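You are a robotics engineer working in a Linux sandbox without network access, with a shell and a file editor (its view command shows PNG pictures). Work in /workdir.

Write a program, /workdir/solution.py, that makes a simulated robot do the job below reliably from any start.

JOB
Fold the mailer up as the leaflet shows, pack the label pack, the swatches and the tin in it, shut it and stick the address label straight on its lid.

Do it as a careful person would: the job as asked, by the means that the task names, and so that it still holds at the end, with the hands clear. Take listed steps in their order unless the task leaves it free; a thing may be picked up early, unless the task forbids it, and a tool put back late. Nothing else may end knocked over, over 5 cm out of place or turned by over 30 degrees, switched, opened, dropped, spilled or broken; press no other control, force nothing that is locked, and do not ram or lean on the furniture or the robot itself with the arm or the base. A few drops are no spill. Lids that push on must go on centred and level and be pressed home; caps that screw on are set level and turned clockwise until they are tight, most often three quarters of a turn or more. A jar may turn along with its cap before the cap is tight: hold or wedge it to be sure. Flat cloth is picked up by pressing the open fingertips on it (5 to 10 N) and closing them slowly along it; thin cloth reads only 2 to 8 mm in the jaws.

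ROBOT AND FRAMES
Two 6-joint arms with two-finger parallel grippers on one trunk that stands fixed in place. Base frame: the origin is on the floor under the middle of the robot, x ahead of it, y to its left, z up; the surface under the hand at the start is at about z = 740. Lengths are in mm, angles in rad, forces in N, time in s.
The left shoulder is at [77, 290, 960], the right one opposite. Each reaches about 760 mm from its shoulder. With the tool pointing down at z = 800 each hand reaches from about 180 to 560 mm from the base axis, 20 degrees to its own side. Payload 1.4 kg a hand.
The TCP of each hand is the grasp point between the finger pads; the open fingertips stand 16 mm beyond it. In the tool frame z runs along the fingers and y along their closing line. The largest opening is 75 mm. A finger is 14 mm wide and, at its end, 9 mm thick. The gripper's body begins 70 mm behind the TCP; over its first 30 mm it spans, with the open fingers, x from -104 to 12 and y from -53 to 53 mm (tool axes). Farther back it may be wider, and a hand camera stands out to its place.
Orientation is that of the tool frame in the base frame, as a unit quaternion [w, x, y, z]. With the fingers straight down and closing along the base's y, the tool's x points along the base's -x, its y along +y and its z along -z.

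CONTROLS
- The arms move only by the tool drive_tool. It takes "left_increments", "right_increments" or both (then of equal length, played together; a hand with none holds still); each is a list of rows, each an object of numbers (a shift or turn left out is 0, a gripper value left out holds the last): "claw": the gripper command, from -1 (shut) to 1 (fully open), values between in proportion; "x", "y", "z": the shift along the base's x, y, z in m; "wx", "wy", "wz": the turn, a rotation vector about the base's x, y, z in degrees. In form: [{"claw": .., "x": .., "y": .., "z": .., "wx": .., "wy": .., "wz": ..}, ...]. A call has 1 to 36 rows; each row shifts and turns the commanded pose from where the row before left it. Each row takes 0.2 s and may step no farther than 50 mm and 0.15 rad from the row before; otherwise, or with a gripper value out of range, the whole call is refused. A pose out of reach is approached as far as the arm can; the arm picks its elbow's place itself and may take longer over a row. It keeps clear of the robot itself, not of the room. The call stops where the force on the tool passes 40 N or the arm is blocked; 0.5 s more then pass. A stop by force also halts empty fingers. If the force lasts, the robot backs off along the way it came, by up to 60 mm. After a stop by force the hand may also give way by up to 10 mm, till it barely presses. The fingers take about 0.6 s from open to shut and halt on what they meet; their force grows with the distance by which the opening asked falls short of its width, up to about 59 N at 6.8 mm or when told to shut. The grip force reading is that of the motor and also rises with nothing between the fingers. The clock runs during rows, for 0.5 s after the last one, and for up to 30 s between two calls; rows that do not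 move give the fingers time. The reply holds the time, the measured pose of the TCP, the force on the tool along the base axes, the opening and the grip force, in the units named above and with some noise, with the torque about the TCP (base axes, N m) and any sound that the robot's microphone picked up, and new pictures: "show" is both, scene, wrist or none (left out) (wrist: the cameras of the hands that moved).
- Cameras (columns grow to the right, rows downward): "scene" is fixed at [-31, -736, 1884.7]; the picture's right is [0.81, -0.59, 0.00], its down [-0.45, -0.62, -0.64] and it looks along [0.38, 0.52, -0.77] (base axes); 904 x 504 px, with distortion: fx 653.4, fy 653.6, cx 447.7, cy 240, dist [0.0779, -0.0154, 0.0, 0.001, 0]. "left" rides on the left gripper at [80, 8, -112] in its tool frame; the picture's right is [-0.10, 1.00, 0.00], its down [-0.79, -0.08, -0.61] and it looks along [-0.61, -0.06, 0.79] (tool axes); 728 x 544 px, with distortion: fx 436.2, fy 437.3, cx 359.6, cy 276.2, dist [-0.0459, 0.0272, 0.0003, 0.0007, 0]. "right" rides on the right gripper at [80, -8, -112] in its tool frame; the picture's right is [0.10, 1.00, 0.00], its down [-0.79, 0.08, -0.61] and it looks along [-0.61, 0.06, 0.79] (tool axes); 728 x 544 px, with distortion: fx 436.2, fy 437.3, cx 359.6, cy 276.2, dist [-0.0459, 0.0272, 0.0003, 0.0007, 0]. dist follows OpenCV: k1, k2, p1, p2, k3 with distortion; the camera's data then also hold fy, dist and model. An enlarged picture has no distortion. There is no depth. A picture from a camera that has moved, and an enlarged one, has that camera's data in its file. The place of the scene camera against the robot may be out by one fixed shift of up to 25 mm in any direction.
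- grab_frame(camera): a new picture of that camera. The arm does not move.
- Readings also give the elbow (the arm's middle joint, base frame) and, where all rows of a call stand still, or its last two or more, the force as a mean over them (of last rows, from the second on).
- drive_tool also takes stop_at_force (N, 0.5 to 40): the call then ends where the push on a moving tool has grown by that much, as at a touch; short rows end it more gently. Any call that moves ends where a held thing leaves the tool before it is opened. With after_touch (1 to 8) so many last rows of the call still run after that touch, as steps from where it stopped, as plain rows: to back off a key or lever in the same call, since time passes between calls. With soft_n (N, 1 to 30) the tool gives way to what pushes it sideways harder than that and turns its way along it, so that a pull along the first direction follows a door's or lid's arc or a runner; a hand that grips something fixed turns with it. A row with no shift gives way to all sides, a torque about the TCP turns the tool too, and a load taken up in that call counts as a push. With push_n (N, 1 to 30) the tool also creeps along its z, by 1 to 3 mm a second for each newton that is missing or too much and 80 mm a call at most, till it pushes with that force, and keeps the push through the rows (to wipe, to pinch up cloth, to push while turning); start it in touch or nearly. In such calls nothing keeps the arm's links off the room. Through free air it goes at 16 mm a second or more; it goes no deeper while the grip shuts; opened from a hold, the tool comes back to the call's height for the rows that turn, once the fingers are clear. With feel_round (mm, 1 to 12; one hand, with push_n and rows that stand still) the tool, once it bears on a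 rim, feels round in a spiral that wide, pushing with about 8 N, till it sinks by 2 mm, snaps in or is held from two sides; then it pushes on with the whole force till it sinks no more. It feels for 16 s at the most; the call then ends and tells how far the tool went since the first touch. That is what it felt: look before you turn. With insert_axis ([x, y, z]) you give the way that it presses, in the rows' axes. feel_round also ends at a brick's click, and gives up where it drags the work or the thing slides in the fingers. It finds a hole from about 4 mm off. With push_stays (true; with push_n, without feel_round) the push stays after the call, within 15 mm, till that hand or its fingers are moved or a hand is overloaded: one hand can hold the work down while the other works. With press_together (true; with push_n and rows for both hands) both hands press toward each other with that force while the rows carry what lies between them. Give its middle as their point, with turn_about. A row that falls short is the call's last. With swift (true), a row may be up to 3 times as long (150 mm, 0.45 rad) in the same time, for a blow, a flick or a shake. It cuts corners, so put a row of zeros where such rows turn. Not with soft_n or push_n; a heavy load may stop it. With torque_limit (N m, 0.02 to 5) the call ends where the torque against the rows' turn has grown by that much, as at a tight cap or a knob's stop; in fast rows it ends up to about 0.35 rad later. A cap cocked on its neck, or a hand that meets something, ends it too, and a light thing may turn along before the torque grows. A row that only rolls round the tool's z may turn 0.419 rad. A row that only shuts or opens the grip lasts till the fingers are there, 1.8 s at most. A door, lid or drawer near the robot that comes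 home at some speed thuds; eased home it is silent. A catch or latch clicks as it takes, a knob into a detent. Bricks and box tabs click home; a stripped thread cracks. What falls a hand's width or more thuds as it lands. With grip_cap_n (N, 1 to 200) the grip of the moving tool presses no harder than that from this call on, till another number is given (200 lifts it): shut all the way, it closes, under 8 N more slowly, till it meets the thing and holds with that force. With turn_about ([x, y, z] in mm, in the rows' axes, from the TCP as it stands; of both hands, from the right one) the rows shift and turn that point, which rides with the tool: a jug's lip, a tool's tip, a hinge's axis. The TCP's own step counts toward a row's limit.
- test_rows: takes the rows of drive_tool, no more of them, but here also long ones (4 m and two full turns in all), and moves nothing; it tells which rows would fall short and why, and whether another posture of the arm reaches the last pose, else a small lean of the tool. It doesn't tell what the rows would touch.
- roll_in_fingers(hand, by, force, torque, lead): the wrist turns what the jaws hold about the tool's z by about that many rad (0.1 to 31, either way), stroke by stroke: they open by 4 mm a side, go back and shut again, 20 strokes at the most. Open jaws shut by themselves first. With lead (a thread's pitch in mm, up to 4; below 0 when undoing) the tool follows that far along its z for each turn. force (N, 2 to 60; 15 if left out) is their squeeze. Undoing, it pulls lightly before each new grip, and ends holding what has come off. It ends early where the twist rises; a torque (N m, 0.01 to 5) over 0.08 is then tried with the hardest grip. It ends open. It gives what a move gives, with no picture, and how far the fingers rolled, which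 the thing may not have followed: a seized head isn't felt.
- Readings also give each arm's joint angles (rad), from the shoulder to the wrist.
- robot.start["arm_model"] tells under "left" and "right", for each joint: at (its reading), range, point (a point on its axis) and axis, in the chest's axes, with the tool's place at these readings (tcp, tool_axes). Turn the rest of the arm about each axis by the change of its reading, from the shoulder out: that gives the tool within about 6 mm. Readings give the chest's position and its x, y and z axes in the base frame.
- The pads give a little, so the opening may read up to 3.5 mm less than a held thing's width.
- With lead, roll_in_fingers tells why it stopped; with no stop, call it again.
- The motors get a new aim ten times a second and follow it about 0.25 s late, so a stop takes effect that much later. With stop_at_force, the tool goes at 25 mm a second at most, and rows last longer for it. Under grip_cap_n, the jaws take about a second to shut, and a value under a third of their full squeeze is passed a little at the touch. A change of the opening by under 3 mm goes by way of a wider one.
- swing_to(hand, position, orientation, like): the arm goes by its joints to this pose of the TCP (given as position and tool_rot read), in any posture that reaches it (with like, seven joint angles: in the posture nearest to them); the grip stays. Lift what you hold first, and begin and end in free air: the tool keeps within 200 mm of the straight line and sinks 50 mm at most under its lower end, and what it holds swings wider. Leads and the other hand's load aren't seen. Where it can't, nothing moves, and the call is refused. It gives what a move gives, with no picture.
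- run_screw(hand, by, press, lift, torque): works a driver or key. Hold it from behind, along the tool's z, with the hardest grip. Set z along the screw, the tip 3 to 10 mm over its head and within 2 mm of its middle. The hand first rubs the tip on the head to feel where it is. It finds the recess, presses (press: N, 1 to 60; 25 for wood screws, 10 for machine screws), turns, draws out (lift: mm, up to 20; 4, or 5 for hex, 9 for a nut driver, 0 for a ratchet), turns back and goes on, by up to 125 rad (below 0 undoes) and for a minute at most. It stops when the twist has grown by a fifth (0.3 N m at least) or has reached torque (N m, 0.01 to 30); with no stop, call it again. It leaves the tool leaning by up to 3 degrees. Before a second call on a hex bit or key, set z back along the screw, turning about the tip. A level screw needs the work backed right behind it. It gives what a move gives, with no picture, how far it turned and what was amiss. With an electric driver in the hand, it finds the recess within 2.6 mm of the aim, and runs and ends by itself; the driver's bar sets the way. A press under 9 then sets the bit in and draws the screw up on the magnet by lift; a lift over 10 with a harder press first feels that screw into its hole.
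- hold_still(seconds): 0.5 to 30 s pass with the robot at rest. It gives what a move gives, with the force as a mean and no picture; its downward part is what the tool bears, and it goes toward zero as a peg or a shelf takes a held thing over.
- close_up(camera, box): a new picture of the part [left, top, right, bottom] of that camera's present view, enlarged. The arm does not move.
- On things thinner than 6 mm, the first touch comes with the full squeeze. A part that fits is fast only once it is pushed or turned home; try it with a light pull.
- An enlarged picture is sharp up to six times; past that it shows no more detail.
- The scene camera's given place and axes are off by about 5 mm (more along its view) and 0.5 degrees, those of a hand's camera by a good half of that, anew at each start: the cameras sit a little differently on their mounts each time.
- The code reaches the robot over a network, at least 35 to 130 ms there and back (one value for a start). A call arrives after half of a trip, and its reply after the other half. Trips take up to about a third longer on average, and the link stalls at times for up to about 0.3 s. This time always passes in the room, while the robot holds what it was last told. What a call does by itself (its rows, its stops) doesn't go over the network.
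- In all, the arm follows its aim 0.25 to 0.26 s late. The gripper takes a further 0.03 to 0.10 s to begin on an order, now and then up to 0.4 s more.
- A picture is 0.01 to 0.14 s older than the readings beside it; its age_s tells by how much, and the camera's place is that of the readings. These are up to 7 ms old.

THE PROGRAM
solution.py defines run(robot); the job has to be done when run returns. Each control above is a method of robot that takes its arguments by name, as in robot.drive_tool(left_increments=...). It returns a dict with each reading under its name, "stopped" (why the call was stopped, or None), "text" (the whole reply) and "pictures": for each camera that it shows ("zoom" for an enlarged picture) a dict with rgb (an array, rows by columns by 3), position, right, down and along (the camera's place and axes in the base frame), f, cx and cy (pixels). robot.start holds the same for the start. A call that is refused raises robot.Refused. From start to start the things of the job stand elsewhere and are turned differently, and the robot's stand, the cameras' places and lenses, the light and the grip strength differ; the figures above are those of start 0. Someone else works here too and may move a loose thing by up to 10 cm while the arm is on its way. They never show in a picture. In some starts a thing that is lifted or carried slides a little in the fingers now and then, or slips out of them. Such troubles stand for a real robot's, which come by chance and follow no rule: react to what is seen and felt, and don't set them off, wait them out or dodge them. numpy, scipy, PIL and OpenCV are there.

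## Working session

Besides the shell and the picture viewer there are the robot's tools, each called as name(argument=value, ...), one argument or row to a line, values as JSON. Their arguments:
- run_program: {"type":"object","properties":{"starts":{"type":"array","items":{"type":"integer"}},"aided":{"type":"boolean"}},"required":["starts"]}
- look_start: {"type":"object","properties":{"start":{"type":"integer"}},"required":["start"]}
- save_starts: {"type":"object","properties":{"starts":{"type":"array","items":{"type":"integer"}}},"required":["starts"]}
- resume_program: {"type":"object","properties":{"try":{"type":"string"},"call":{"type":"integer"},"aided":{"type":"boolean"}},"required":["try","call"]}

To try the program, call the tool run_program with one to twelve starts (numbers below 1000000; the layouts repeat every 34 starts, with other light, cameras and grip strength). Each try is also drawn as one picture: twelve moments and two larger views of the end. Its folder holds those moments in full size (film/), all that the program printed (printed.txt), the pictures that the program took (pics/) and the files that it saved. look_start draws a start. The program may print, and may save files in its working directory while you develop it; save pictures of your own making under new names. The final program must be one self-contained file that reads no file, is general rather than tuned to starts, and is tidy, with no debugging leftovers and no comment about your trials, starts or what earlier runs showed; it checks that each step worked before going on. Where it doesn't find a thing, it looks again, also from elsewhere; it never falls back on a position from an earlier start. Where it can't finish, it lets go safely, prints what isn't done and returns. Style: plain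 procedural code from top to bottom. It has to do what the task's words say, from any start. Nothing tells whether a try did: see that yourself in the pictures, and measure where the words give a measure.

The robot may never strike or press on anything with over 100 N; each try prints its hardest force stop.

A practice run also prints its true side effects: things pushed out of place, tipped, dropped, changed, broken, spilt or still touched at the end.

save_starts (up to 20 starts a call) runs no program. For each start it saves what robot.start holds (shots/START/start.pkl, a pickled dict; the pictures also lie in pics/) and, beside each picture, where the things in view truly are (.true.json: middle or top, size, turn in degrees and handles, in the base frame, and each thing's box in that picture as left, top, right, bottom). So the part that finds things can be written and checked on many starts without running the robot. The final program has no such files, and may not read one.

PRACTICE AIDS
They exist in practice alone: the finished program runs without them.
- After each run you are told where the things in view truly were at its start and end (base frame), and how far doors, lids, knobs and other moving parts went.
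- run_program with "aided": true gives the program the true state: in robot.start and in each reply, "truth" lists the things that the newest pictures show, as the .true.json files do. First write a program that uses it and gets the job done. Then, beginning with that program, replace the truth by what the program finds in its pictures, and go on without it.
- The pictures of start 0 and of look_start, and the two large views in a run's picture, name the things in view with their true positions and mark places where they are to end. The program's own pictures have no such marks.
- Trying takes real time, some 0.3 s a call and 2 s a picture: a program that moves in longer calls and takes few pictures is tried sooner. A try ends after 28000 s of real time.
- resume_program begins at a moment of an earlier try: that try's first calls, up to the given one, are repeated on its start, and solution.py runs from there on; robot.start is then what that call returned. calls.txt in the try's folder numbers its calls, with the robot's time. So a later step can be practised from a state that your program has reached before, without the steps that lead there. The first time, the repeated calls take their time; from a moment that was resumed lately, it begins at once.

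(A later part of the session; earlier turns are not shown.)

```bash
cd /workdir; ./ov 096; tail -75 runs/096_start55/log.txt | cut -c1-240
```

```text
## 41 (layout 7)
   [46 63s] survey 19 edge 196 first [370. -55.] 180 0 second [365. -70.] -88 [2, 2, 2, 3]
   [130 234s] TROUBLE pinch_front () stopped in row 2 (right hand): 40 N (the readin
   [766 1311s] final label 0.83 [ 2. -1.8 -3.2] -0.7
   [791 1350s] final label 0.84 [ 1.6 -2.8 -3.4] -0.6
   [795 1354s] SAID The mailer is folded, packed, shut and labelled.
   [796 1354s] END F=90 B~89 L~94 T=86 lP=80 lW=89 rP=77 rW=88 box=[433, -15, 741],-77,t0
    label-goal [-1.  -2.3 64. ] 0.0 [61. 66.]
## 52 (layout 18)
   [46 64s] survey 21 edge 240 first [400. 25.] 180 0 second [395. 20.] -94 [3, 2, 1, 1]
   [681 1187s] final label 1.0 [ 3.7 -1.9 0.1] -0.5
   [706 1226s] final label 1.0 [ 3.8 -2.1 -0. ] -0.1
   [710 1230s] SAID The mailer is folded, packed, shut and labelled.
   [711 1230s] END F=89 B=90 L=93 T=94 lP=76 lW~89 rP=77 rW=88 box=[439, -17, 741],-76,t0
    label-goal [ 3.8 -3.9 64. ] -1.0 [61. 66.]
## 53 (layout 19)
   [90 141s] survey 16 edge 244 first [385. -25.] 0 0 second [385. -20.] -94 [1, 2, 1, 2]
   [529 930s] inside label pack None
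   [548 956s] TROUBLE pack ('label pack',) the left hand cannot reach [793. 298. 811.]
   [554 962s] TROUBLE pack ('label pack',) the left hand cannot reach [793. 298. 811.]
   [560 976s] TROUBLE pack ('label pack',) the left hand cannot reach [793. 298. 811.]
   [566 988s] TROUBLE pack ('label pack',) the left hand cannot reach [793. 298. 811.]
   [572 1001s] TROUBLE pack ('label pack',) the left hand cannot reach [793. 298. 811.]
   [578 1013s] SAID Giving up: could not pack the label pack. Not done: pack it, shut it, stick the address label on.
   [581 1023s] END F~90 B~84 lP=80 lW=-1 rP=82 rW=-1 box=[385, 5, 741],-92,t0
## 55 (layout 21)
   [46 65s] survey 21 edge 244 first [400. -25.] 0 0 second [385. -20.] -94 [1, 1, 1, 1]
   [689 1214s] final label 0.92 [-0.8 3.3 2.5] -2.3
   [714 1253s] final label 0.89 [ 0.7 4.8 21. ] -1.2
   [718 1258s] SAID The mailer is folded, packed, shut and labelled.
   [719 1258s] END F=89 B~88 L=75 T=98 lP=79 lW=89 rP=80 rW=89 box=[388, -15, 741],-74,t0
    label-goal [ 0.9  0.3 83. ] -1.0 [ 67. 100.]
## 57 (layout 23)
   [46 63s] survey 19 edge 240 first [370. 45.] 180 0 second [375. -30.] -94 [5, 1, 2, 4]
   [672 1160s] final label 0.9 [ 0.8 -2.8 -0.1] -0.8
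   [697 1197s] final label 0.85 [ 3.1 -4.5 -3.1] 0.0
   [701 1202s] SAID The mailer is folded, packed, shut and labelled.
   [702 1202s] END F=89 B=90 L=92 T=95 lP=77 lW~88 rP=78 rW=89 box=[443, -6, 741],-76,t0
    label-goal [ 0.9 -3.1 64. ] 0.0 [61. 66.]
## 58 (layout 24)
   [46 65s] survey 21 edge 248 first [370. -15.] 180 0 second [375. -30.] -94 [4, 3, 4, 2]
   [71 134s]  ~ right hand : row 16 (row 16: the arm would meet the robot's body; short by 7.0 mm and 0.017 rad)
   [73 136s] slide stopped
   [674 1192s] final label 1.0 [ 5.5 -0.4 3.5] 0.3
   [699 1230s] final label 1.0 [ 7.2 -0.5 0.9] -0.1
   [703 1235s] SAID The mailer is folded, packed, shut and labelled.
   [704 1235s] END F=89 B~85 L=97 T=83 lP=76 lW~88 rP=80 rW=89 box=[431, -8, 741],-75,t0
    label-goal [ 8.6 -1.5 64. ] 0.0 [61. 66.]
## 61 (layout 27)
   [46 65s] survey 22 edge 296 first [400. -25.] 0 0 second [385. -10.] -94 [3, 3, 0, 2]
   [688 1229s] final label 0.91 [4.7 2.6 2.1] -0.9
   [713 1270s] final label 0.98 [3.4 2.2 2.6] -0.1
   [717 1274s] SAID The mailer is folded, packed, shut and labelled.
   [718 1274s] END F=84 B~87 L=96 T=88 lP=74 lW~89 rP=80 rW=89 box=[410, -19, 741],-75,t0
    label-goal [ 5.   0.5 64. ] -1.0 [62. 66.]
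## 62 (layout 28)
   [46 62s] survey 19 edge 240 first [400. 25.] 180 0 second [375. -20.] -94 [1, 1, 2, 2]
   [700 1185s] final label 0.86 [ 1.8 3.9 -0.1] 0.2
   [725 1224s] final label 0.82 [ 2.4 3.7 -0.1] 0.2
   [729 1228s] SAID The mailer is folded, packed, shut and labelled.
   [730 1228s] END F=90 B~83 L=99 T=80 lP=82 lW~89 rP=78 rW=88 box=[449, -9, 741],-77,t0
    label-goal [ 1.6  0.1 64. ] 0.0 [61. 66.]
## 63 (layout 29)
   [46 62s] survey 22 edge 256 first [385. 45.] 180 0 second [375. 40.] -94 [2, 3, 5, 8]
   [172 331s] TROUBLE pinch_side (1,) stopped in row 2 (right hand): 40 N (the readin
   [494 909s] SEEK FAILED label pack
   [494 909s] TROUBLE pack ('label pack',) the label pack is nowhere to be seen
   [553 1027s] SEEK FAILED label pack
   [553 1027s] TROUBLE pack ('label pack',) the label pack is nowhere to be seen
   [577 1069s] SEEK FAILED label pack
   [577 1069s] TROUBLE pack ('label pack',) the label pack is nowhere to be seen
   [601 1110s] SEEK FAILED label pack
   [601 1110s] TROUBLE pack ('label pack',) the label pack is nowhere to be seen
   [625 1150s] SEEK FAILED label pack
   [625 1150s] TROUBLE pack ('label pack',) the label pack is nowhere to be seen
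   [631 1156s] SAID Giving up: could not pack the label pack. Not done: pack it, shut it, stick the address label on.
   [634 1166s] END F=89 B~84 L~56 T=-29 lP=84 lW=-18 rP=91 rW=-15 box=[552, -26, 741],-88,t0
## 65 (layout 31)
   [46 61s] survey 22 edge 300 first [400. 25.] 180 0 second [385. -20.] -94 [4, 2, 3, 3]
   [344 652s] SAID Giving up: could not fold the right front ear flap. Not done: fold the mailer, pack it, shut it, stick the address label on.
   [347 659s] END F~90 rP=1 box=[369, -19, 742],-93,t0
## 66 (layout 32)
   [46 64s] survey 21 edge 292 first [400. 25.] 180 0 second [385. -20.] -94 [1, 2, 2, 2]
   [60 110s] TROUBLE park ('label pack',) the left hand cannot reach [613. 273. 860.]
   [733 1317s] final label 0.98 [1.2 0.5 4. ] 1.1
   [758 1356s] final label 0.95 [-1.1 1.5 7.8] 2.0
   [762 1360s] SAID The mailer is folded, packed, shut and labelled.
   [763 1360s] END F=84 B~84 L~99 T=80 lP=80 lW=88 rP=83 rW=89 box=[438, 2, 741],-74,t0
    label-goal [ 4.7 -0.8 64. ] 0.0 [61. 66.]
## 67 (layout 33)
   [46 65s] survey 20 edge 244 first [400. 25.] 180 0 second [385. -20.] -94 [3, 2, 2, 1]
   [719 1272s] final label 0.87 [4.8 2. 4.3] 1.7
   [744 1313s] final label 0.93 [7.3 1.6 1.6] 0.6
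   [748 1317s] SAID The mailer is folded, packed, shut and labelled.
   [749 1317s] END F=90 B~85 L~89 T=89 lP=80 lW=89 rP=80 rW=89 box=[414, -28, 741],-79,t0
    label-goal [ 7.5 -0.2 72. ] 0.0 [66. 77.]
[359 699s] set  r:tip[86.2 46.9 20.9] err[-10.    1.9   2.8] F[0.4 0.3 8.9] w18 F~87 B=87 L~-7 lfe=90 lbe=88 lI~23 lW=-2 rfe=90 rbe=90 rO=90 rP=50 rI=124 rW~-1 box=[381, -12, 742],-87,t0
[362 702s] 31  r:tip[83.  36.8  7.2] err[-13.3  -8.2  -8.9] F[-0.1 -1.2 27.7] w8 F~87 B=87 L~-7 lfe=90 lbe=91 lI~23 lW=-2 rfe=90 rbe=90 rO=90 rP=58 rI=121 rW~-1 box=[381, -4, 742],-89,t0
[363 704s]    ~ heard: click, click
[366 706s] 31  r:tip[84.1 37.   2.8] err[-12.3  -8.  -13.3] F[-4.5  1.6 24.1] w15 F~87 B=87 L~-7 lfe=90 lbe=90 lI~23 lW=-2 rfe=90 rbe=90 rO=90 rP=82 rI=98 rW~-1 box=[381, -4, 742],-89,t0
[372 716s] ==> (373,-16,-90) sh0.88 back:83 lid:-1 be-:93!89
[381 738s]    ~ stopped in row 4 (left hand): the held thing left the tool; the commanded pose is now the measured one
[384 741s]    ~ stopped in row 4 (left hand): the held thing left the tool; the commanded pose is now the measured one
[385 742s]    ~ stopped (left hand): the held thing left the tool; the commanded pose is now the measured one
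[388 745s] rolled  l:tip[-84.   40.3  26. ] err[ 6.4 -3.7 -3.8] F[ 1.4 -1.2  3.9] w19 r:tip[99.8 29.4 11.9] err[-0.6 -7.3 -5.1] F[-1.6  2.7  5.4] w17 F~87 B=84 L~-1 lfe=90 lbe=90 lO=90 lP=39 lI=127 lW~-2 rfe=90 rbe=90 rO=90 rP=82 rI=98 rW~-
[390 747s] set  l:tip[-86.3  42.8  15.4] err[ 9.9 -2.2 -2.7] F[ 0.8 -3.  11.1] w19 F~87 B=84 L~-1 lfe=90 lbe=90 lO=90 lP=49 lI=124 lW~-2 rfe=90 rbe=90 rO=90 rP=82 rI=98 rW~-1 box=[388, -19, 741],-94,t0
[393 750s] 27  l:tip[-87.1  37.2   6.5] err[ 9.2 -7.8 -9.6] F[-5.1 -2.9 26.7] w9 F~87 B=84 L~-1 lfe=90 lbe=90 lO=90 lP=58 lI=122 lW~-2 rfe=90 rbe=90 rO=90 rP=82 rI=98 rW~-1 box=[390, -23, 741],-93,t0
[397 754s] 31  l:tip[-90.2  37.    2.6] err[  6.1  -8.  -13.5] F[ 2.  -1.8 26.1] w15 F~87 B=84 L~-1 lfe=90 lbe=90 lO=90 lP=82 lI=99 lW~-2 rfe=90 rbe=90 rO=90 rP=82 rI=98 rW~-1 box=[390, -23, 741],-93,t0
[406 768s] ==> (386,-25,-93) sh0.81 back:85 lid:-3
[418 789s] ==> (383,-2,-90) sh0.88
[438 818s] in  l:tip[-42.4  -4.1  10.3] err[-0.4 -1.1 -0.7] F[1.2 0.4 0.8] w44 F=89 B=84 lfe~90 lbe=90 lO=90 lP=81 lI=98 lW~-1 rfe~90 rbe~90 rO=90 rP=82 rI=98 rW~-1 box=[391, 2, 741],-90,t0
[443 826s] inside label pack (array([-45.9,  -2.2]), 90)
[444 829s]    truly [-40.9  -4.7  11. ]
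[448 832s] ==> (383,3,-91) sh0.85
[458 845s] park swatches [511.7 316.3] [512. 340.] 0
[466 860s] ==> (383,4,-91) sh0.86 i-:94!98
[485 890s] in  l:tip[ 7.5 -2.7 10.8] err[7.5 0.3 0.2] F[2.8 1.9 0.8] w41 F=89 B=84 lfe~90 lbe=90 lO~90 lP=81 lI=98 lW~-1 rfe~90 rbe=90 rO=90 rP=82 rI~98 rW=-1 box=[390, 6, 741],-91,t0
[490 898s] inside swatches (array([ 5.5, -5.1]), 89)
[491 901s]    truly [ 1.1 -8.  11. ]
[495 904s] ==> (382,4,-91) sh0.86 i-:94!98
[512 928s] in  r:tip[50.4 -3.8  9.7] err[-1.6 -0.8  1.7] F[-1.5  1.2  0.8] w47 F=89 B=84 lfe~90 lbe~90 lO=90 lP~81 lI=98 lW~-1 rfe~90 rbe=90 rO=90 rP=82 rI=98 rW=-1 box=[390, 6, 741],-91,t0
[517 934s] inside tin (array([50.1, -7. ]), 104)
[518 936s]    truly [51.1 -7.1 11. ]
[522 938s] ==> (381,2,-92) sh0.88 i-:94!98
[529 949s] held  l:tip[-76.4  74.2 129.5] err[-1.4  0.7 -2.6] F[ 0.7 -0.5  9.4] w2 r:tip[ 18.2 106.  219. ] err[ 0.2 -1.9 -1.6] F[-0.6 -0.7 -0.2] w0 F=89 B=84 L=-1 lfe~90 lbe=90 lO=90 lP=81 lI=98 rfe~90 rbe~90 rO~90 rP~82 rI~98 rW=-1 box=[3
[531 951s] stretch  l:tip[-76.3  71.6 129.7] err[-1.3 -1.9 -2.3] F[-1.7 -3.7 14.8] w2 r:tip[ 17.9  66.3 221.6] err[-0.1 10.8 -1.4] F[-1.9  8.1  1.2] w0 F=89 B=84 L=1 T=19 lfe~90 lbe=90 lO=90 lP=81 lI=98 lW=3 rfe~90 rbe~90 rO~90 rP~82 rI~98 
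[533 952s] stretch  l:tip[-76.3  71.4 129.7] err[-1.3 -2.1 -2.3] F[-1.4 -2.4 15.4] w3 r:tip[ 16.2  61.6 218.8] err[-1.8 13.4  6.9] F[1.5 2.1 4. ] w0 F=89 B=84 L=1 T=21 lfe~90 lbe=90 lO=90 lP=81 lI=98 lW=3 rfe~90 rbe~90 rO~90 rP~82 rI~98 rW=
[535 954s] stretch  l:tip[-75.3  77.9 128. ] err[-0.3  4.4 -4.1] F[0.2 2.9 8.3] w2 r:tip[ 20.   81.7 155.5] err[ 2.   2.  -2.4] F[ 3.8 -7.3  6. ] w60 F~89 B=84 L=11 T=126 lfe~90 lbe=90 lO=90 lP=81 lI=98 lW=2 rfe~90 rbe~90 rO~90 rP=81 rI~98 
[536 956s]    ~ stopped in row 4 (right hand): the held thing left the tool; the commanded pose is now the measured one
[539 959s] depth 20.1
[540 961s]    ~ stopped in row 2 (right hand): the held thing left the tool; the commanded pose is now the measured one
[544 964s] squeezed  l:tip[-74.5  73.6 128.6] err[ 0.5  0.1 -3.4] F[ 0.5 -2.2  9.1] w2 r:tip[ 17.4  73.3 151.8] err[-0.6  1.4  2.4] F[ 1.3 -2.6  2.3] w9 F~89 B=84 L=2 T=167 lfe~90 lbe=90 lO=90 lP=81 lI=98 rfe~90 rbe~90 rO~90 rP=81 rI~98 rW=
[550 974s] ==> (373,-5,-94) sh0.86 lid:-3 tuck:101 w-:-3 i-:94!98 w+:-3
[559 1005s] ==> (383,4,-91) sh0.86 i-:94!98
[567 1015s] gripped  l:tip[-121.7   75.1  132.7] err[-0.8 -0.   1.3] F[-0.6 -1.3  0.2] w2 r:tip[121.4  78.  132.5] err[0.5 2.1 1.2] F[-1.  -1.8  0.5] w2 F~89 B~84 L=-2 T~167 lfe~90 lbe=90 lO=90 lP=81 lI~98 lW=-3 rfe~90 rbe=90 rO=90 rP=81 rI
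[569 1019s] bent  l:tip[-96.4  40.  136.7] err[ 0.8 -2.2  0.4] F[-0.7 -1.9  0.4] w2 r:tip[ 97.3  41.7 136.2] err[ 0.2 -0.5 -0.2] F[ 2.9 -2.9  1.4] w2 F~89 B~84 L=-2 T=98 lfe~90 lbe=90 lO~90 lP=81 lI=98 lW=72 rfe~90 rbe=90 rO~90 rP=81 rI=98 
[574 1027s] ==> (384,1,-91) sh0.84 lid:-3 w-:33 i-:94!98 w+:35
[581 1040s] in  l:tip[-97.4  47.3 139.3] err[-5.1 -2.3 -3.8] F[-3.5 -3.6 -1.3] w27 r:tip[ 95.3  49.3 140.3] err[ 3.  -0.3 -2.8] F[ 3.1 -3.8 -0.9] w27 F~89 B~84 L=-3 T=98 lfe~90 lbe=90 lO=90 lP=81 lI=98 lW=83 rfe~90 rbe=90 rO~90 rP=81 rI~98 
[583 1042s] clamp  l:tip[-94.3  47.5 139.2] err[-2.7 -2.2 -3.9] F[-8.9 -2.9  2.6] w27 r:tip[ 91.6  48.8 140.6] err[ 0.  -0.9 -2.5] F[ 9.  -4.3  2.6] w27 F~89 B~84 L=-3 T=98 lfe~90 lbe=90 lO=90 lP=81 lI=98 lW=86 rfe~90 rbe=90 rO~90 rP=81 rI~
[585 1043s] 98  l:tip[-92.2  28.3 134.1] err[-0.6 -0.1 -1.2] F[-11.2   2.6   3. ] w27 r:tip[ 90.7  29.5 135.9] err[-0.9  1.1  0.6] F[9.4 2.  2.9] w27 F~89 B~84 L=10 T=98 lfe~90 lbe=90 lO=90 lP=81 lI=98 lW=88 rfe~90 rbe=90 rO~90 rP=81 rI~98 
[587 1045s] 114  l:tip[-92.   12.9 125.5] err[-0.5  2.8  3.6] F[-10.5   1.6   2.7] w27 r:tip[ 90.9  13.4 127.2] err[-0.6  3.3  5.4] F[9.3 2.3 1.8] w27 F~89 B~84 L~10 T~98 lfe~90 lbe=90 lO=90 lP=81 lI=98 lW=88 rfe~90 rbe=90 rO=90 rP=81 rI=98
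[589 1047s] 130  l:tip[-91.4   0.4 113.9] err[0.  3.9 9.9] F[-11.    1.    3.7] w27 r:tip[ 90.5   0.9 115.1] err[-1.   4.4 11.2] F[11.3  0.8  3.2] w27 F~89 B~84 L~10 T~98 lfe~90 lbe=90 lO=90 lP=81 lI=98 lW=89 rfe~90 rbe=90 rO=90 rP=81 rI=98
[591 1049s] 146  l:tip[-91.7 -14.6  82.3] err[-0.3 -3.3  0.4] F[-10.2   0.9   2. ] w27 r:tip[ 91.8 -11.4  82.9] err[ 0.4 -0.1  1. ] F[9.5 0.5 1.9] w27 F~89 B~84 L~10 T~98 lfe~90 lbe=90 lO=90 lP=81 lI=98 lW=88 rfe~90 rbe=90 rO=90 rP=81 rI=98
[598 1058s] ==> (384,-0,-90) sh0.82 lid:41 w-:87 i-:94!98 w+:88
[605 1074s] 34  r:tip[  9.4 -16.1 115.1] err[2.9 1.  4.2] F[-0.7  0.7  3.6] w26 F=89 B=84 L=58 T=129 lfe~90 lbe~90 lO~90 lP=81 lI~98 lW=88 rfe~90 rbe~90 rO=90 rP=81 rI=98 rW=88 box=[387, 4, 741],-90,t0
[607 1076s] 20  r:tip[  9.6 -26.9  90.7] err[ 3.1 -0.5 -0.5] F[ 0.6 -1.3  4.8] w26 F=89 B=84 L=75 T=127 lfe~90 lbe~90 lO~90 lP=81 lI~98 lW=88 rfe~90 rbe~90 rO=90 rP=81 rI=98 rW=88 box=[388, 4, 741],-90,t0
[609 1080s] 0  r:tip[  8.3 -34.6  72.5] err[ 1.8 11.5  4.2] F[ 1.9 -2.3  4.3] w54 F=89 B=84 L=90 T=98 lfe~90 lbe~90 lO~90 lP~81 lI~98 lW=89 rfe~90 rbe=90 rO=90 rP=81 rI=98 rW=89 box=[388, 4, 741],-90,t0
[611 1081s] pressed  r:tip[  9.7 -34.4  70.3] err[ 3.2 11.7  4.9] F[ 1.8 -5.3 17. ] w54 F=89 B=84 L=90 T=98 lfe~90 lbe~90 lO~90 lP~81 lI~98 lW=89 rfe~90 rbe=90 rO=90 rP=81 rI=98 rW=89 box=[388, 4, 741],-90,t0
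[617 1096s] ==> (381,-3,-91) sh0.78 OFF[ 3.5 -0.5] -0.3 t0 lid:97!82 tuck:78!98 i-:94!99
[628 1117s] ==> (433,-10,-75) sh0.84 lid:71 tuck:78!98 i-:94!99
[634 1127s] label fit 0.99 [-0.3 -1.   0.3]
[634 1127s] label vs truth [-1.2 -0.2  0.3] 0.1
[646 1142s] gripped  r:tip[446.3  24.   87.9] err[-2.5  1.5 12.6] F[-1.7 -1.3  1.8] w0 F~89 B~84 L=70 T=98 lfe~90 lbe=90 lO=90 lP=80 lI=99 lW=88 rfe=90 rbe=90 rO=90 rP=81 rI~98 rW=88 box=[440, -7, 741],-74,t0
[659 1159s]    ~ 2.87 times; it has an f, cx and cy of its own
[659 1159s] hangs 1.0 [ 4.3 56.6 22.7] -1.5
[659 1159s]    label-goal [  4.5  12.8 143. ] -2.0 [112. 174.]
[662 1165s] down  r:tip[ 14.9 -23.  112.1] err[ 0.7  4.  10.3] F[ 1.7 -0.3  3.1] w0 F=89 B=84 L=75 T=98 lfe~90 lbe~90 lO=90 lP=80 lI=99 lW=88 rfe~90 rbe=90 rO=90 rP=81 rI~98 rW=88 box=[440, -7, 741],-74,t0
[662 1165s]    label-goal [ 1.2  1.2 91. ] -1.0 [ 68. 115.]
[676 1193s] peeled under [ -0.8 -65.5 -11.4] upper [ -1.7 -30.2 -16.1] F [-1.8  3.9  1.9]
[677 1196s] free under [ -3.5 -69.   69.5] upper [ -4.4 -33.8  64.6] F [ 0.2  0.1 -0.5]
[677 1196s]    label-goal [ 1.2  1.2 91. ] -1.0 [ 68. 115.]
[681 1204s] ==> (427,-14,-73) sh0.84 lid:73 tuck:78!97
[689 1214s] final label 0.92 [-0.8  3.3  2.5] -2.3
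[689 1214s]    label-goal [ 0.9 -0.1 89. ] -1.0 [ 68. 111.]
[693 1219s] ==> (427,-14,-73) sh0.82 tuck:78!97
[706 1243s] ==> (380,-17,-75) sh0.74 lid:96!75 tuck:79!98 i-:95!100
[714 1253s] final label 0.89 [ 0.7  4.8 21. ] -1.2
[714 1253s]    label-goal [ 0.9  0.3 83. ] -1.0 [ 67. 100.]
[718 1258s] ==> (381,-18,-75) sh0.76 lid:94!75 tuck:79!98 i-:95!100
[718 1258s] SAID The mailer is folded, packed, shut and labelled.
[719 1258s] END F=89 B~88 L=75 T=98 lfe~90 lbe~90 lO=90 lP=79 lI=100 lW=89 rfe~90 rbe=90 rO=90 rP=80 rI=99 rW=89 box=[388, -15, 741],-74,t0
```

```bash
cd /workdir; cat src/c_things.py; cat src/b_card.py | head -60; grep -n "THINGS\b\|PACKED\|SLOTS" src/*.py | head -20
```

```text
# ---------------------------------------------------------------- the things to pack

TURNS = np.array([0, 12, -12, 24, -24, 36, -36, 52, -52, 70, -70])


def note_thing(job, name, pose):
    """Keep a thing's new pose, turned no farther from the last one than its shape asks."""
    before = yaw_of(job.things[name])
    turned = 0 if name == "tin" else (yaw_of(pose) - before + 90) % 180 - 90
    job.things[name] = flat(*pose[:2, 3], before + turned, pose[2, 3])


def seek(job, arm, name):
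    """Look for a loose thing from where the hand is, else from elsewhere. Tells if it was found."""
    near = job.things[name][:3, 3]
    for place in [None, REST] + SURVEY:
        views = look_from(job, place, arm) if place else look(job, arm)
        for on_mailer in (False, True):
            pose = find_thing(job, views, name, near, 450 if place else 130, on_mailer)
            if pose is not None:
                note_thing(job, name, pose)
                return True
    return False


def gripping(place, heading, lean):
    """The hand round a thing on the table, leaning back along it."""
    return on_table(hand(place, heading, carry(turn(Z, heading), -lean * X)), 0, 3.5)


def worth_of(job, arm, pose, least=0.04):
    """How freely the arm reaches a grip on the table, and how clear of the fixed things it stays."""
    bulk = carry(pose, BULK + [(x, 0, -120) for x in (65, 105)])
    clearance = value_at(job.clearance, bulk[bulk[:, 2] < TABLE + 105]).min()
    room = min(room_of(arm, [pose @ shift(z=-75), pose]), 0.3) - least
    return room * np.interp(clearance, [-15, 10, 35], [0.01, 0.1, 1]) if room > 0 else room


def grasp_for(job, arm, name, leans, least=0.04):
    """The best of the grips across a thing's short side, and its lean; None where none is in reach."""
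    place = job.things[name][:3, 3]
    place = place + X * np.interp(place[0], [240, 265], [10, 0])
    headings = wrist_heading(arm, place) + TURNS if name == "tin" else yaw_of(job.things[name]) + np.array([0, 180])
    grips = [(gripping(place, heading, lean), lean) for heading in headings for lean in leans]
    pose, lean = max(grips, key=lambda grip: worth_of(job, arm, grip[0], least))
    return (pose, lean) if worth_of(job, arm, pose, least) > 0 else (None, None)


def draw_near(job, arm, name):
    """Reach over a thing with the open fingers and rake it toward the shoulder."""
    place = job.things[name][:3, 3]
    outward = carry(turn(Z, wrist_heading(arm, place)), X)
    poses = [on_table(reaching(arm, place + outward * length), 30, 5) for length in (48, 10, -30, -70)]
    go_above(job, arm, poses[0], 30, 50)
    move(job, arm, [shift(z=20) @ poses[0], point(poses[0], speed=30)], within=2.5)
    move(job, arm, poses[1:] + [shift(*outward * 10 + Z * 70) @ poses[-1]], speed=70)


def holds(arm, name):
    return abs(arm.width - THINGS[name].width + 1) < 6


def pick(job, arm, name, leans):
    """Take a thing from the table. Gives the hand's lean, or None if the thing is out of reach."""
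    for _ in range(4):
        before = job.things[name]
        pose, lean = grasp_for(job, arm, name, leans)
        if pose is None:
            return None
        go_above(job, arm, pose @ shift(z=-75), 75, 0)
        if not seek(job, arm, name):
            raise Trouble(f"the {name} is nowhere to be seen")
        if (not np.allclose(arm.goal, pose @ shift(z=-75))
                or np.abs(difference(job.things[name], before) * [1, 1, 1, 0, 0, 120]).max() > 20):
            continue
        pose = shift(z=before[2, 3] - job.things[name][2, 3]) @ job.things[name] @ inverse(before) @ pose
        move(job, arm, shift(z=26) @ pose, within=2, grip_cap_n=30)
        move(job, arm, [point(pose, speed=40), point(pose, 0), point(pose)])
        move(job, arm, shift(z=25) @ pose)
        if holds(arm, name):
            arm.taken_from = pose
            return lean
        move(job, arm, [point(pose, speed=60), point(pose, 75), point(pose), shift(z=40) @ pose])
    raise Trouble(f"the {name} could not be gripped")


def is_parked(job, name):
    """Whether a thing lies out of the mailer's way, where the hand can take it for packing."""
    arm = job.arms[PACKED[name].hand]
    here, best = (value_at(job.swept, place) for place in (job.things[name][:3, 3], parking_spot(job, arm, name)))
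    return here > min(62, best - 12) and grasp_for(job, arm, name, [PACKED[name].lean], 0.14)[0] is not None


def park(job, name):
    arm = job.arms[PACKED[name].hand]
    lean = pick(job, arm, name, (0, 15, 28, 38, 45))
    spot = parking_spot(job, arm, name)
    LOG('park',name,job.things[name][:2,3],spot[:2],lean)
    if lean is None:
        draw_near(job, arm, name)
    else:
        low = lean < 20 and value_at(job.clearance, np.linspace(job.things[name][:3, 3], spot, 12)).min() > 70
        heading = max(wrist_heading(arm, spot) + TURNS, key=lambda way: worth_of(job, arm, gripping(spot, way, lean)))
        goal, lift = gripping(spot, heading, lean), shift(z=40 if low else 100)
        move(job, arm, [lift @ arm.taken_from, lift @ goal], speed=160)
        set_down(job, arm, goal)
        job.things[name] = flat(*spot[:2], heading)
    seek(job, arm, name)


def lay_in(job, arm, name):
    """Lower what the hand holds into the mailer and push it along the floor to its place.
    Tells if it was still in the hand there."""
    way = PACKED[name]

    def pose(across, height):
        return on_table(job.box @ hand((across, -3, 0), way.heading, -way.lean * Y), 0, CARD + height)

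    across = carry(inverse(job.box), arm.goal[:3, 3])[0]
    ahead = shift(*job.box[:3, 1] * -45)
    swing(job, arm, shift(z=75) @ arm.goal)
    swing(job, arm, shift(*job.box[:3, 0] * (np.sign(across) * max(280, abs(across)) - across)) @ arm.goal)
    swing(job, arm, ahead @ pose(-arm.side * 280, 105))
    move(job, arm, [point(ahead @ pose(way.down - arm.side * 90, 100), speed=170), pose(way.down, 90),
                    pose(way.down, 72)], within=2.5)
    if holds(arm, name):
        move(job, arm, [pose(way.down, 25), point(pose(way.down, 5), speed=50), point(pose(way.final, 5), speed=40)])
        MARK(job,'in',arm)
    laid = holds(arm, name)
    if laid:
        move(job, arm, [point(pose(way.final, 3.5)), point(pose(way.final, 3.5), arm.width + 8),
                        point(pose(way.final, 3.5)), point(pose(way.final, 30), speed=60)])
    arm.taken_from = None
    move(job, arm, pose(way.final, 110))
    return laid


def look_inside(job, arm, name):
    """Look for a thing in the open mailer. Tells if it was found."""
    arm.opening = 0
    swing(job, arm, job.box @ hand((PACKED[name].final - arm.side * 4, -14, 135), 90 - arm.side * 90, -10 * Y))
    pose = find_thing(job, look(job, arm), name, job.box[:3, 3], 100, True, 13)
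    LOG('inside',name,None if pose is None else (carry(inverse(job.box),pose[:3,3])[:2],round(yaw_of(inverse(job.box)@pose))))
    swing(job, arm, rest_pose(arm))
    if pose is not None:
        note_thing(job, name, pose)
    return pose is not None


def pack(job, name):
    """Lay a thing in the mailer. If it can be seen nowhere afterward, the fingers' word counts."""
    arm = job.arms[PACKED[name].hand]
    if not is_parked(job, name) or pick(job, arm, name, [PACKED[name].lean]) is None:
        return park(job, name)
    inside = lay_in(job, arm, name)
    if look_inside(job, arm, name) or seek(job, arm, name):
        inside = np.all(np.abs(carry(inverse(job.box), job.things[name][:3, 3])[:2]) < (88, 56))
    if inside:
        job.packed.append(name)
# ---------------------------------------------------------------- the mailer

def mirrored(half):
    return half + [(-x, y) for x, y in half[::-1]]


def make_panels():
    """Each panel's parent, the way it points when flat, its crease's distance and its outline.
    The mailer's x runs along its long side and its y toward the lid."""
    panels = {
        "base": (None, Y, 0, mirrored([(98.3, -59), (98.3, 59)])),
        "front": ("base", -Y, 59, mirrored([(0.1, -110.8), (5, -112.2), (9, -116.2), (11, -121.6),
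                                            (95, -121.6), (95, -59)])),
        "back": ("base", Y, 59, mirrored([(95, 59), (95, 122)])),
        "lid": ("back", Y, 122, mirrored([(87.3, 122), (87.3, 236.4)])),
        "tuck": ("lid", Y, 236.4, mirrored([(82.2, 236.4), (82.2, 271.3), (80.5, 278.3), (75.5, 286.3),
                                            (68, 290.8), (60, 292.6)]))}
    ear = [(95, 62.2), (145.4, 62.2), (149.3, 66), (149.3, 103.7), (124.6, 117.5), (95, 119.8)]
    wing = [(87.3, 124.6), (95, 125.6), (104, 129.6), (114, 136.7), (122, 146.2), (132, 159.3),
            (140.4, 172.6), (140.4, 210.6), (87.3, 229.4)]
    inner = [(168.1, -55.8), (228.2, -53), (228.2, -42), (231, -40), (231, -22), (228.2, -20)]
    for side in (-1, 1):
        for name, parent, crease, outline in (
                ("front ear", "front", 95, [(x, -y) for x, y in ear[::-1]]),
                ("back ear", "back", 95, ear),
                ("wing", "lid", 87.3, wing),
                ("outer", "base", 98.3, [(98.3, -59), (103, -60.2), (161.3, -60.2), (161.3, 60.2),
                                         (103, 60.2), (98.3, 59)]),
                ("top", ("outer", side), 161.3, [(161.3, -56), (168.1, -55.8), (168.1, 55.8), (161.3, 56)]),
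                ("inner", ("top", side), 168.1, inner + [(x, -y) for x, y in inner[::-1]])):
            panels[name, side] = (parent, side * X, crease, [(side * x, y) for x, y in outline[::side]])
    return {name: SimpleNamespace(parent=parent, out=out, crease=crease, outline=np.array(outline, float))
            for name, (parent, out, crease, outline) in panels.items()}


PANELS = make_panels()
MIDDLE = 25 * Y


def fold_of(name, angle):
    panel = PANELS[name]
    return turn((panel.out[1], -panel.out[0], 0), angle, panel.out * panel.crease + Z * CARD / 2)


def panel_pose(name, angles):
    """How a panel has moved from where it lay in the flat blank, for these angles of the creases."""
    if name == "base":
        return np.eye(4)
    return panel_pose(PANELS[name].parent, angles) @ fold_of(name, angles.get(name, 0))


def course(start, goal, bulge=0.0, count=7):
    """The mailer's poses while it turns about its middle, which goes round by `bulge` toward the robot."""
    first, last = carry(start, MIDDLE), carry(goal, MIDDLE)
    turn_by = wrap(yaw_of(goal) - yaw_of(start))
    return [flat(*(first + (last - first) * part - bulge * np.sin(np.pi * part) * X)[:2],
                 yaw_of(start) + turn_by * part) @ shift(*-MIDDLE) for part in np.linspace(0, 1, count)]


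src/b_vis.py:142:SLOTS = [np.array([(x - 2.3, y - 12.3), (x - 2.3, y + 12.3), (x + 2.3, y + 12.3), (x + 2.3, y - 12.3)])
src/b_vis.py:158:BLANK_EDGE = edge_points([OUTLINE] + SLOTS, CARD)
src/b_wthings.py:6:THINGS = {
src/b_wthings.py:72:    thing, found = THINGS[name], [(doubt, None)]
src/c_plan.py:3:PACKED = {"label pack": SimpleNamespace(hand=0, down=-40, final=-42, heading=90, lean=26),
src/c_plan.py:40:    loose = np.array([job.things[name][:3, 3] for name in PACKED])
src/c_plan.py:86:    others = np.min([np.linalg.norm(plan - job.things[other][:3, 3], axis=-1) for other in PACKED if other != name], 0)
src/c_things.py:60:    return abs(arm.width - THINGS[name].width + 1) < 6
src/c_things.py:89:    arm = job.arms[PACKED[name].hand]
src/c_things.py:91:    return here > min(62, best - 12) and grasp_for(job, arm, name, [PACKED[name].lean], 0.14)[0] is not None
src/c_things.py:95:    arm = job.arms[PACKED[name].hand]
src/c_things.py:114:    way = PACKED[name]
src/c_things.py:141:    swing(job, arm, job.box @ hand((PACKED[name].final - arm.side * 4, -14, 135), 90 - arm.side * 90, -10 * Y))
src/c_things.py:152:    arm = job.arms[PACKED[name].hand]
src/c_things.py:153:    if not is_parked(job, name) or pick(job, arm, name, [PACKED[name].lean]) is None:
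src/dev.py:125:        [round(float(np.linalg.norm((TPOSE(job,n)-job.things[n])[:2,3]))) for n in THINGS if n in SPY.truth])
src/dev.py:158:    job.locked=[1,-1]; job.packed=list(PACKED); take_readings(job,robot.start)
src/g_main.py:67:            found = {name: find_thing(job, views, name) for name in THINGS}
src/g_main.py:69:            missing = " and ".join(f"the {name}" for name in THINGS if name not in job.things)
src/g_main.py:84:    for name in PACKED:
```

```bash
cd /workdir; for s in 41 52 55 57 58 61 62 66 67; do echo "## $s"; grep -E "truly|depth|squeezed|pressed| END|\] 0  r" runs/096_start$s/log.txt | sed -E 's/ [lr][fb]e.\S+| [lr][OIP].\S+//g; s/l:tip.* r:tip/r:tip/' | cut -c1-170; grep -A1 squeezed runs/096_start$s/log.txt | grep "==>" | cut -c1-120; grep -A1 pressed runs/096_start$s/log.txt | grep "==>" | cut -c1-120; done
```

```text
## 41
[350 664s] squeezed  r:tip[ 75.  -52.7  16.7] err[3.  4.3 0.7] F[ 0.3 -1.4 -0.1] w6 F=90 box=[367, -73, 742],-88,t0
[371 697s] squeezed  l:tip[-73.3 -56.4  14.5] err[-1.3  0.6 -1.5] F[-0.6 -1.5  0.1] w6 F=90 box=[367, -73, 742],-87,t0
[507 905s]    truly [-40.  -6.  11.]
[533 941s]    truly [ 1. -4. 11.]
[559 978s]    truly [52.1 -3.1 11. ]
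[578 999s] depth 41.7
[580 1000s] squeezed  r:tip[ 28.5  88.3 137. ] err[ 10.5  14.5 -12.2] F[ 2.1 -0.1 -1.6] w17 F~90 B=84 L=-2 T=29 lW=4 rW=-1 box=[363, 3, 742],-95,t0
[611 1059s] depth 32.7
[613 1060s] squeezed  r:tip[ 19.3  64.9 147. ] err[ 1.3 -6.9 -2.4] F[-0.  -5.7 -0.5] w16 F~90 B=84 L=-1 T=157 lW=1 rW=-1 box=[377, -3, 742],-91,t0
[682 1167s] 0  r:tip[  9.4 -38.7  66.4] err[ 2.9  7.6 -1.9] F[ 1.1 -1.8  3. ] w54 F=90 B=84 L=96 T=86 lW=89 rW=89 box=[378, 2, 741],-90,t0
[684 1168s] pressed  r:tip[ 10.8 -38.7  61.7] err[ 4.3  7.6 -3.7] F[ 0.7 -2.8 12.4] w53 F=90 B=84 L=98 T=86 lW=89 rW=89 box=[378, 2, 741],-90,t0
[796 1354s] END F=90 B~89 L~94 T=86 lW=89 rW=88 box=[433, -15, 741],-77,t0
[357 674s] ==> (364,-69,-87) sh0.95 fe+:94
[378 706s] ==> (365,-71,-87) sh0.93 fe-:93
[586 1010s] ==> (357,10,-95) sh0.85 OFF[ 1.  -2.8] 0.5 t0 lid:-3 tuck:22 w-:-0 w+:-2
[619 1070s] ==> (372,-0,-90) sh0.86 lid:-4 tuck:88 w-:-1 w+:-3
[690 1183s] ==> (375,4,-90) sh0.89 lid:98!93 tuck:77 i+:95!100
## 52
[289 584s] squeezed  r:tip[ 77.8 -56.7  15.8] err[ 5.8  0.3 -0.2] F[ 1.  -2.4  0.7] w6 F=89 box=[396, 21, 742],-92,t0
[313 618s] squeezed  l:tip[-76.4 -59.1  16.9] err[-4.4 -2.1  0.9] F[-0.7 -0.9  0.3] w7 F=89 box=[393, 21, 742],-92,t0
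[444 823s]    truly [-40.   -0.3  11. ]
[487 880s]    truly [-0.1 -5.  11. ]
[526 933s]    truly [53.9 -6.9 11. ]
[543 952s] depth 43.5
[548 956s] squeezed  r:tip[ 24.8  71.9 134.8] err[  6.8  -2.  -14.4] F[ 0.8 -2.9  0.6] w17 F~89 B=84 L=-2 T=163 lW=1 rW=-1 box=[390, -1, 742],-89,t0
[601 1055s] 0  r:tip[  8.  -36.3  68.8] err[ 1.5 11.7  0.3] F[ 1.9 -1.8  2.6] w55 F=89 B=86 L=92 T=96 lW=89 rW=89 box=[388, -4, 741],-89,t0
[603 1056s] pressed  r:tip[  9.3 -36.8  60.8] err[ 2.8 11.2 -4.7] F[-0.8 -1.  14.6] w54 F=89 B=86 L=97 T=95 lW=89 rW=89 box=[388, -4, 741],-89,t0
[711 1230s] END F=89 B=90 L=93 T=94 lW~89 rW=88 box=[439, -17, 741],-76,t0
[296 593s] ==> (387,20,-93) sh0.96 fe+:91
[320 628s] ==> (384,18,-93) sh0.96 fe-:91
[554 966s] ==> (382,-5,-89) sh0.82 lid:-4 tuck:99 w-:-2 t-:85!80 w+:-3
[609 1072s] ==> (378,-8,-91) sh0.74 OFF[ 2.8 -0.1] 0.0 t0 front:81!89 lid:96 tuck:90!95 t-:85!79
## 55
[286 581s] squeezed  r:tip[ 75.9 -57.   15.2] err[ 3.9  0.  -0.8] F[ 1.  -0.1  1.4] w6 F=90 box=[386, -16, 742],-92,t0
[307 612s] squeezed  l:tip[-75.2 -57.8  15.1] err[-3.2 -0.8 -0.9] F[-1.6 -2.3  1.2] w6 F=89 box=[385, -18, 742],-92,t0
[444 829s]    truly [-40.9  -4.7  11. ]
[491 901s]    truly [ 1.1 -8.  11. ]
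[518 936s]    truly [51.1 -7.1 11. ]
[539 959s] depth 20.1
[544 964s] squeezed  r:tip[ 17.4  73.3 151.8] err[-0.6  1.4  2.4] F[ 1.3 -2.6  2.3] w9 F~89 B=84 L=2 T=167 rW=-1 box=[380, 6, 745],-92,t4
[609 1080s] 0  r:tip[  8.3 -34.6  72.5] err[ 1.8 11.5  4.2] F[ 1.9 -2.3  4.3] w54 F=89 B=84 L=90 T=98 lW=89 rW=89 box=[388, 4, 741],-90,t0
[611 1081s] pressed  r:tip[  9.7 -34.4  70.3] err[ 3.2 11.7  4.9] F[ 1.8 -5.3 17. ] w54 F=89 B=84 L=90 T=98 lW=89 rW=89 box=[388, 4, 741],-90,t0
[719 1258s] END F=89 B~88 L=75 T=98 lW=89 rW=89 box=[388, -15, 741],-74,t0
[293 590s] ==> (380,-18,-93) sh0.93 fe+:94
[314 621s] ==> (378,-22,-93) sh0.91 fe-:92
[550 974s] ==> (373,-5,-94) sh0.86 lid:-3 tuck:101 w-:-3 i-:94!98 w+:-3
[617 1096s] ==> (381,-3,-91) sh0.78 OFF[ 3.5 -0.5] -0.3 t0 lid:97!82 tuck:78!98 i-:94!99
## 57
[300 583s] squeezed  r:tip[ 76.6 -54.5  13.5] err[ 4.6  2.5 -2.5] F[ 0.6 -0.6 -0.8] w5 F=89 lW~1 box=[386, -27, 742],-92,t0
[321 615s] squeezed  l:tip[-76.  -56.7  14.2] err[-4.   0.3 -1.8] F[-1.  -2.1  0.3] w6 F=89 lW~1 box=[385, -28, 742],-92,t0
[448 816s]    truly [-41.  -6.  11.]
[476 853s]    truly [ 1. -3. 11.]
[503 890s]    truly [54. -2. 11.]
[520 908s] depth 26.8
[525 912s] squeezed  r:tip[ 21.   68.8 148.1] err[ 3.  -4.  -1.3] F[ 1.  -3.7  0.5] w12 F~89 B=84 L=-2 T=165 lW=1 rW=-1 box=[388, 12, 743],-91,t1
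[589 1024s] 0  r:tip[ 10.3 -39.9  66.4] err[ 3.8  8.8 -2.1] F[ 1.1 -2.4  2.8] w54 F=90 B=86 L=93 T=93 lW=89 rW=89 box=[388, 5, 741],-90,t0
[591 1025s] pressed  r:tip[ 11.9 -40.   60.5] err[ 5.4  8.6 -5.1] F[-0.  -3.9 13.2] w54 F=90 B=86 L=96 T=90 lW=89 rW=89 box=[388, 5, 741],-90,t0
[702 1202s] END F=89 B=90 L=92 T=95 lW~88 rW=89 box=[443, -6, 741],-76,t0
[307 593s] ==> (373,-32,-94) sh0.92 fe+:94
[328 624s] ==> (373,-36,-93) sh0.90 fe-:90
[531 922s] ==> (378,1,-95) sh0.81 lid:-4 tuck:100 w-:-0 w+:-3
[597 1040s] ==> (375,-4,-92) sh0.89 lid:94!88 tuck:81!90
## 58
[306 610s] squeezed  r:tip[ 77.  -53.3  15.8] err[ 5.   3.7 -0.2] F[ 0.6 -0.5 -0.4] w8 F=89 box=[377, -16, 742],-92,t0
[326 642s] squeezed  l:tip[-75.  -58.4  15.4] err[-3.  -1.4 -0.6] F[-1.5 -1.   1.3] w6 F=90 box=[376, -19, 742],-92,t0
[463 858s]    truly [-39.   -1.3  11. ]
[493 899s]    truly [ 3.   0.9 11. ]
[518 938s]    truly [52.  -2.9 11. ]
[534 957s] depth 22.2
[536 958s] squeezed  r:tip[ 19.7  70.4 156.6] err[ 1.7 -2.6  7.3] F[ 1.8 -4.4  3.3] w10 F~89 B=84 L=4 T=161 lW=1 rW=-1 box=[376, 13, 747],-90,t5
[593 1054s] 0  r:tip[ 12.7 -37.8  65.6] err[ 6.2  7.8 -2.6] F[ 1.7 -2.4  3.7] w54 F=89 B=84 L=97 T=85 lW~89 rW=89 box=[377, 12, 741],-89,t0
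[595 1056s] pressed  r:tip[ 14.3 -38.   61.6] err[ 7.8  7.6 -3.7] F[-0.2 -2.3 13.9] w53 F=89 B=84 L=98 T=85 lW~89 rW=89 box=[377, 12, 741],-89,t0
[704 1235s] END F=89 B~85 L=97 T=83 lW~88 rW=89 box=[431, -8, 741],-75,t0
[313 620s] ==> (375,-24,-94) sh0.92 fe+:93
[333 652s] ==> (374,-28,-94) sh0.89 fe-:92
[542 968s] ==> (374,4,-92) sh0.85 lid:-3 tuck:87 w-:-1 w+:-3
[601 1071s] ==> (376,2,-91) sh0.93 lid:94 tuck:80!85 i-:94!100
## 61
[289 592s] squeezed  r:tip[ 75.9 -53.5  13.3] err[ 3.9  3.5 -2.7] F[ 1.3 -2.   0.5] w6 F=89 box=[387, -3, 742],-93,t0
[310 625s] squeezed  l:tip[-74.4 -53.5  16.8] err[-2.4  3.5  0.8] F[-0.7 -1.3  0.4] w6 F=89 box=[389, -3, 742],-93,t0
[437 824s]    truly [-41.   -2.3  11. ]
[464 866s]    truly [ 1.9 -6.  11. ]
[488 897s]    truly [52.9 -5.9 11. ]
[508 920s] depth 23.8
[510 922s] squeezed  r:tip[ 19.1  70.5 154.8] err[ 1.1 -2.9  5.5] F[ 1.  -3.7  2.9] w12 F~84 B=84 L=-1 T=159 lW=1 rW=-1 box=[386, 1, 742],-90,t0
[561 1012s] 0  r:tip[  7.  -32.6  68.2] err[ 0.5 14.1 -0.2] F[ 1.3 -1.6  2.2] w54 F=84 B=84 L=94 T=88 lW=89 rW=89 box=[379, -1, 741],-88,t0
[563 1013s] pressed  r:tip[  8.7 -32.3  65.3] err[ 2.2 14.3 -0.2] F[ 1.4 -2.2 13.8] w53 F=84 B=84 L=95 T=88 lW=89 rW=89 box=[379, -1, 741],-88,t0
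[581 1048s] 0  r:tip[ 13.5 -40.4  64.3] err[ 7.   4.4 -3.9] F[ 2.  -2.9  1.9] w54 F=84 B=84 L=98 T=88 lW=89 rW=89 box=[367, -3, 741],-92,t0
[583 1050s] pressed  r:tip[ 15.  -39.8  62.2] err[ 8.5  5.1 -3. ] F[ 1.4 -4.5 15. ] w54 F=84 B=84 L=98 T=88 lW=89 rW=89 box=[368, -3, 741],-92,t0
[601 1085s] 0  r:tip[ 11.9 -34.9  64.3] err[ 5.4  9.5 -3.9] F[ 3.2 -1.9  1.6] w54 F=84 B=84 L=98 T=88 lW=89 rW=89 box=[353, -4, 741],-96,t0
[603 1086s] pressed  r:tip[ 13.4 -34.7  62.4] err[ 6.9  9.7 -2.8] F[ 0.6 -3.6 14. ] w54 F=84 B=84 L=98 T=88 lW=89 rW=89 box=[353, -4, 741],-96,t0
[718 1274s] END F=84 B~87 L=96 T=88 lW~89 rW=89 box=[410, -19, 741],-75,t0
[296 601s] ==> (384,-6,-94) sh0.94 fe+:95
[317 634s] ==> (387,-8,-94) sh0.92 fe-:94
[516 932s] ==> (382,-4,-90) sh0.84 lid:-4 tuck:91 w-:-1 w+:-3
[569 1029s] ==> (377,-6,-88) sh0.91 lid:87 tuck:82 i-:96!100
[589 1065s] ==> (368,-8,-92) sh0.87 lid:85 tuck:86 t-:82!77 i-:96!102
[609 1102s] ==> (349,-10,-97) sh0.80 lid:99 tuck:80 t-:82!76 i-:96!103
## 62
[294 574s] squeezed  r:tip[ 74.3 -55.1  15.2] err[ 2.3  1.9 -0.8] F[ 1.4 -1.8 -1.2] w6 F=90 box=[382, -10, 742],-93,t0
[317 606s] squeezed  l:tip[-75.9 -59.2  13.6] err[-3.9 -2.2 -2.4] F[-0.2 -1.   1.2] w6 F=90 box=[378, -7, 742],-93,t0
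[462 829s]    truly [-39.9  -8.7  11. ]
[489 866s]    truly [ 0. -2. 11.]
[515 901s]    truly [50.2 -5.3 11. ]
[533 921s] depth 22.5
[535 922s] squeezed  r:tip[ 18.4  71.5 156.1] err[ 0.4 -0.8  6.8] F[ 1.2 -2.2  2.8] w10 F~89 B=84 L=12 T=157 rW=-1 box=[376, 8, 756],-92,t14
[616 1049s] 0  r:tip[ 10.1 -38.2  65.9] err[ 3.6  7.6 -2.4] F[ 1.1 -2.1  3.3] w54 F=90 B=84 L=96 T=83 lW=89 rW=89 box=[392, 1, 741],-89,t0
[618 1050s] pressed  r:tip[ 12.  -37.9  60.7] err[ 5.5  8.  -4.7] F[ 0.4 -4.  14.9] w54 F=90 B=84 L=99 T=81 lW~89 rW=88 box=[392, 1, 741],-89,t0
[730 1228s] END F=90 B~83 L=99 T=80 lW~89 rW=88 box=[449, -9, 741],-77,t0
[301 583s] ==> (371,-10,-93) sh0.89 fe+:97
[324 616s] ==> (367,-9,-93) sh0.92 fe-:92
[541 932s] ==> (367,8,-92) sh0.82 lid:-4 tuck:85 w-:-2 w+:-3
[624 1066s] ==> (382,-1,-89) sh0.86 lid:99 tuck:76!81 i+:94!100
## 66
[320 657s] squeezed  r:tip[ 76.  -54.3  16. ] err[4.  2.7 0. ] F[ 0.4 -0.3  0.2] w6 F=89 box=[383, 6, 742],-90,t0
[343 691s] squeezed  l:tip[-74.2 -57.1  15.2] err[-2.2 -0.1 -0.8] F[-0.1 -2.8  0.6] w6 F=89 box=[380, 5, 742],-91,t0
[468 896s]    truly [-40.4 -10.6  11. ]
[496 937s]    truly [-0.1 -4.  11. ]
[523 975s]    truly [52.9 -4.8 11. ]
[540 994s] depth -35.3
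[542 996s] squeezed  r:tip[ 13.8 113.1 206.1] err[-4.2 40.  56.8] F[ 4.1  0.8 14.5] w7 F=89 B=84 T=-9 rW=-1 box=[371, 19, 747],-88,t5
[573 1057s] depth 28.0
[575 1058s] squeezed  r:tip[ 21.3  66.2 151.2] err[ 3.3 -6.8  1.8] F[ 1.  -5.1  1.9] w15 F~90 B=84 L=2 T=155 lW=2 rW=-1 box=[373, 18, 745],-90,t4
[654 1185s] 0  r:tip[ 11.4 -39.9  65.8] err[ 4.9  9.9 -2.8] F[ 1.6 -1.8  2.9] w54 F=90 B=87 L=93 T=86 lW=89 rW=89 box=[383, 15, 741],-87,t0
[656 1186s] pressed  r:tip[ 13.2 -40.1  60.3] err[ 6.7  9.6 -5.4] F[ 0.5 -3.5 12.8] w54 F=90 B=87 L=96 T=84 lW=89 rW=89 box=[383, 15, 741],-87,t0
[763 1360s] END F=84 B~84 L~99 T=80 lW=88 rW=89 box=[438, 2, 741],-74,t0
[327 667s] ==> (379,-11,-93) sh0.96 fe+:91
[350 700s] ==> (376,-13,-94) sh0.93 fe-:92
[548 1006s] ==> (364,3,-94) sh0.87 lid:-3 tuck:2 w-:-2 w+:-1
[581 1068s] ==> (368,0,-92) sh0.87 lid:-4 tuck:85 w-:-1 w+:-3
[662 1202s] ==> (379,-4,-90) sh0.83 OFF[ 2.6 -1.4] 0.4 t0 lid:96 tuck:79!84
## 67
[309 615s] squeezed  r:tip[ 76.3 -55.4  15. ] err[ 4.3  1.6 -1. ] F[ 0.3 -1.3  0. ] w6 F=88 rW~1 box=[383, -27, 742],-94,t0
[333 651s] squeezed  l:tip[-73.8 -55.8  14.9] err[-1.8  1.2 -1.1] F[-0.6 -1.8  0.9] w6 F=89 rW~1 box=[382, -24, 742],-94,t0
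[475 874s]    truly [-38.9  -8.7  11. ]
[501 912s]    truly [ 1.1 -6.  11. ]
[526 949s]    truly [53.1 -5.1 11. ]
[544 970s] depth 39.2
[546 972s] squeezed  r:tip[ 28.6  97.2 135.4] err[ 10.6  23.5 -13.9] F[ 1.4 -0.1 -2.5] w17 F~90 B=84 L=-1 T=21 lW=4 rW=-1 box=[370, -1, 742],-95,t0
[580 1035s] depth 30.5
[582 1036s] squeezed  r:tip[ 18.9  66.7 148.8] err[ 0.9 -6.4 -0.5] F[ 1.1 -3.7  1.9] w15 F~90 B=84 T=157 lW=1 rW=-1 box=[379, -2, 742],-91,t1
[634 1127s] 0  r:tip[  9.6 -35.8  74. ] err[ 3.1 10.2  5.6] F[ 2.5 -3.7  6.6] w54 F=90 B=84 L=91 T=88 lW=89 rW=89 box=[384, -3, 741],-90,t0
[636 1128s] pressed  r:tip[ 11.2 -35.9  72.3] err[ 4.7 10.2  6.9] F[ 2.2 -4.1 20.5] w54 F=90 B=83 L=91 T=87 lW~89 rW=89 box=[384, -3, 741],-90,t0
[749 1317s] END F=90 B~85 L~89 T=89 lW=89 rW=89 box=[414, -28, 741],-79,t0
[316 624s] ==> (380,-24,-93) sh0.94 fe+:93
[340 661s] ==> (378,-22,-93) sh0.91 OFF[ 3.3 -0.1] 0.7 t0 fe-:95
[552 982s] ==> (359,-1,-94) sh0.79 lid:-4 tuck:12 w-:-1 w+:-2
[588 1046s] ==> (374,-1,-90) sh0.82 lid:-4 tuck:87 w-:-0 w+:-2
[642 1143s] ==> (381,-3,-89) sh0.93 OFF[ 4.  -0.3] 0.5 t0 lid:91 tuck:81!87 w-:84!89
```

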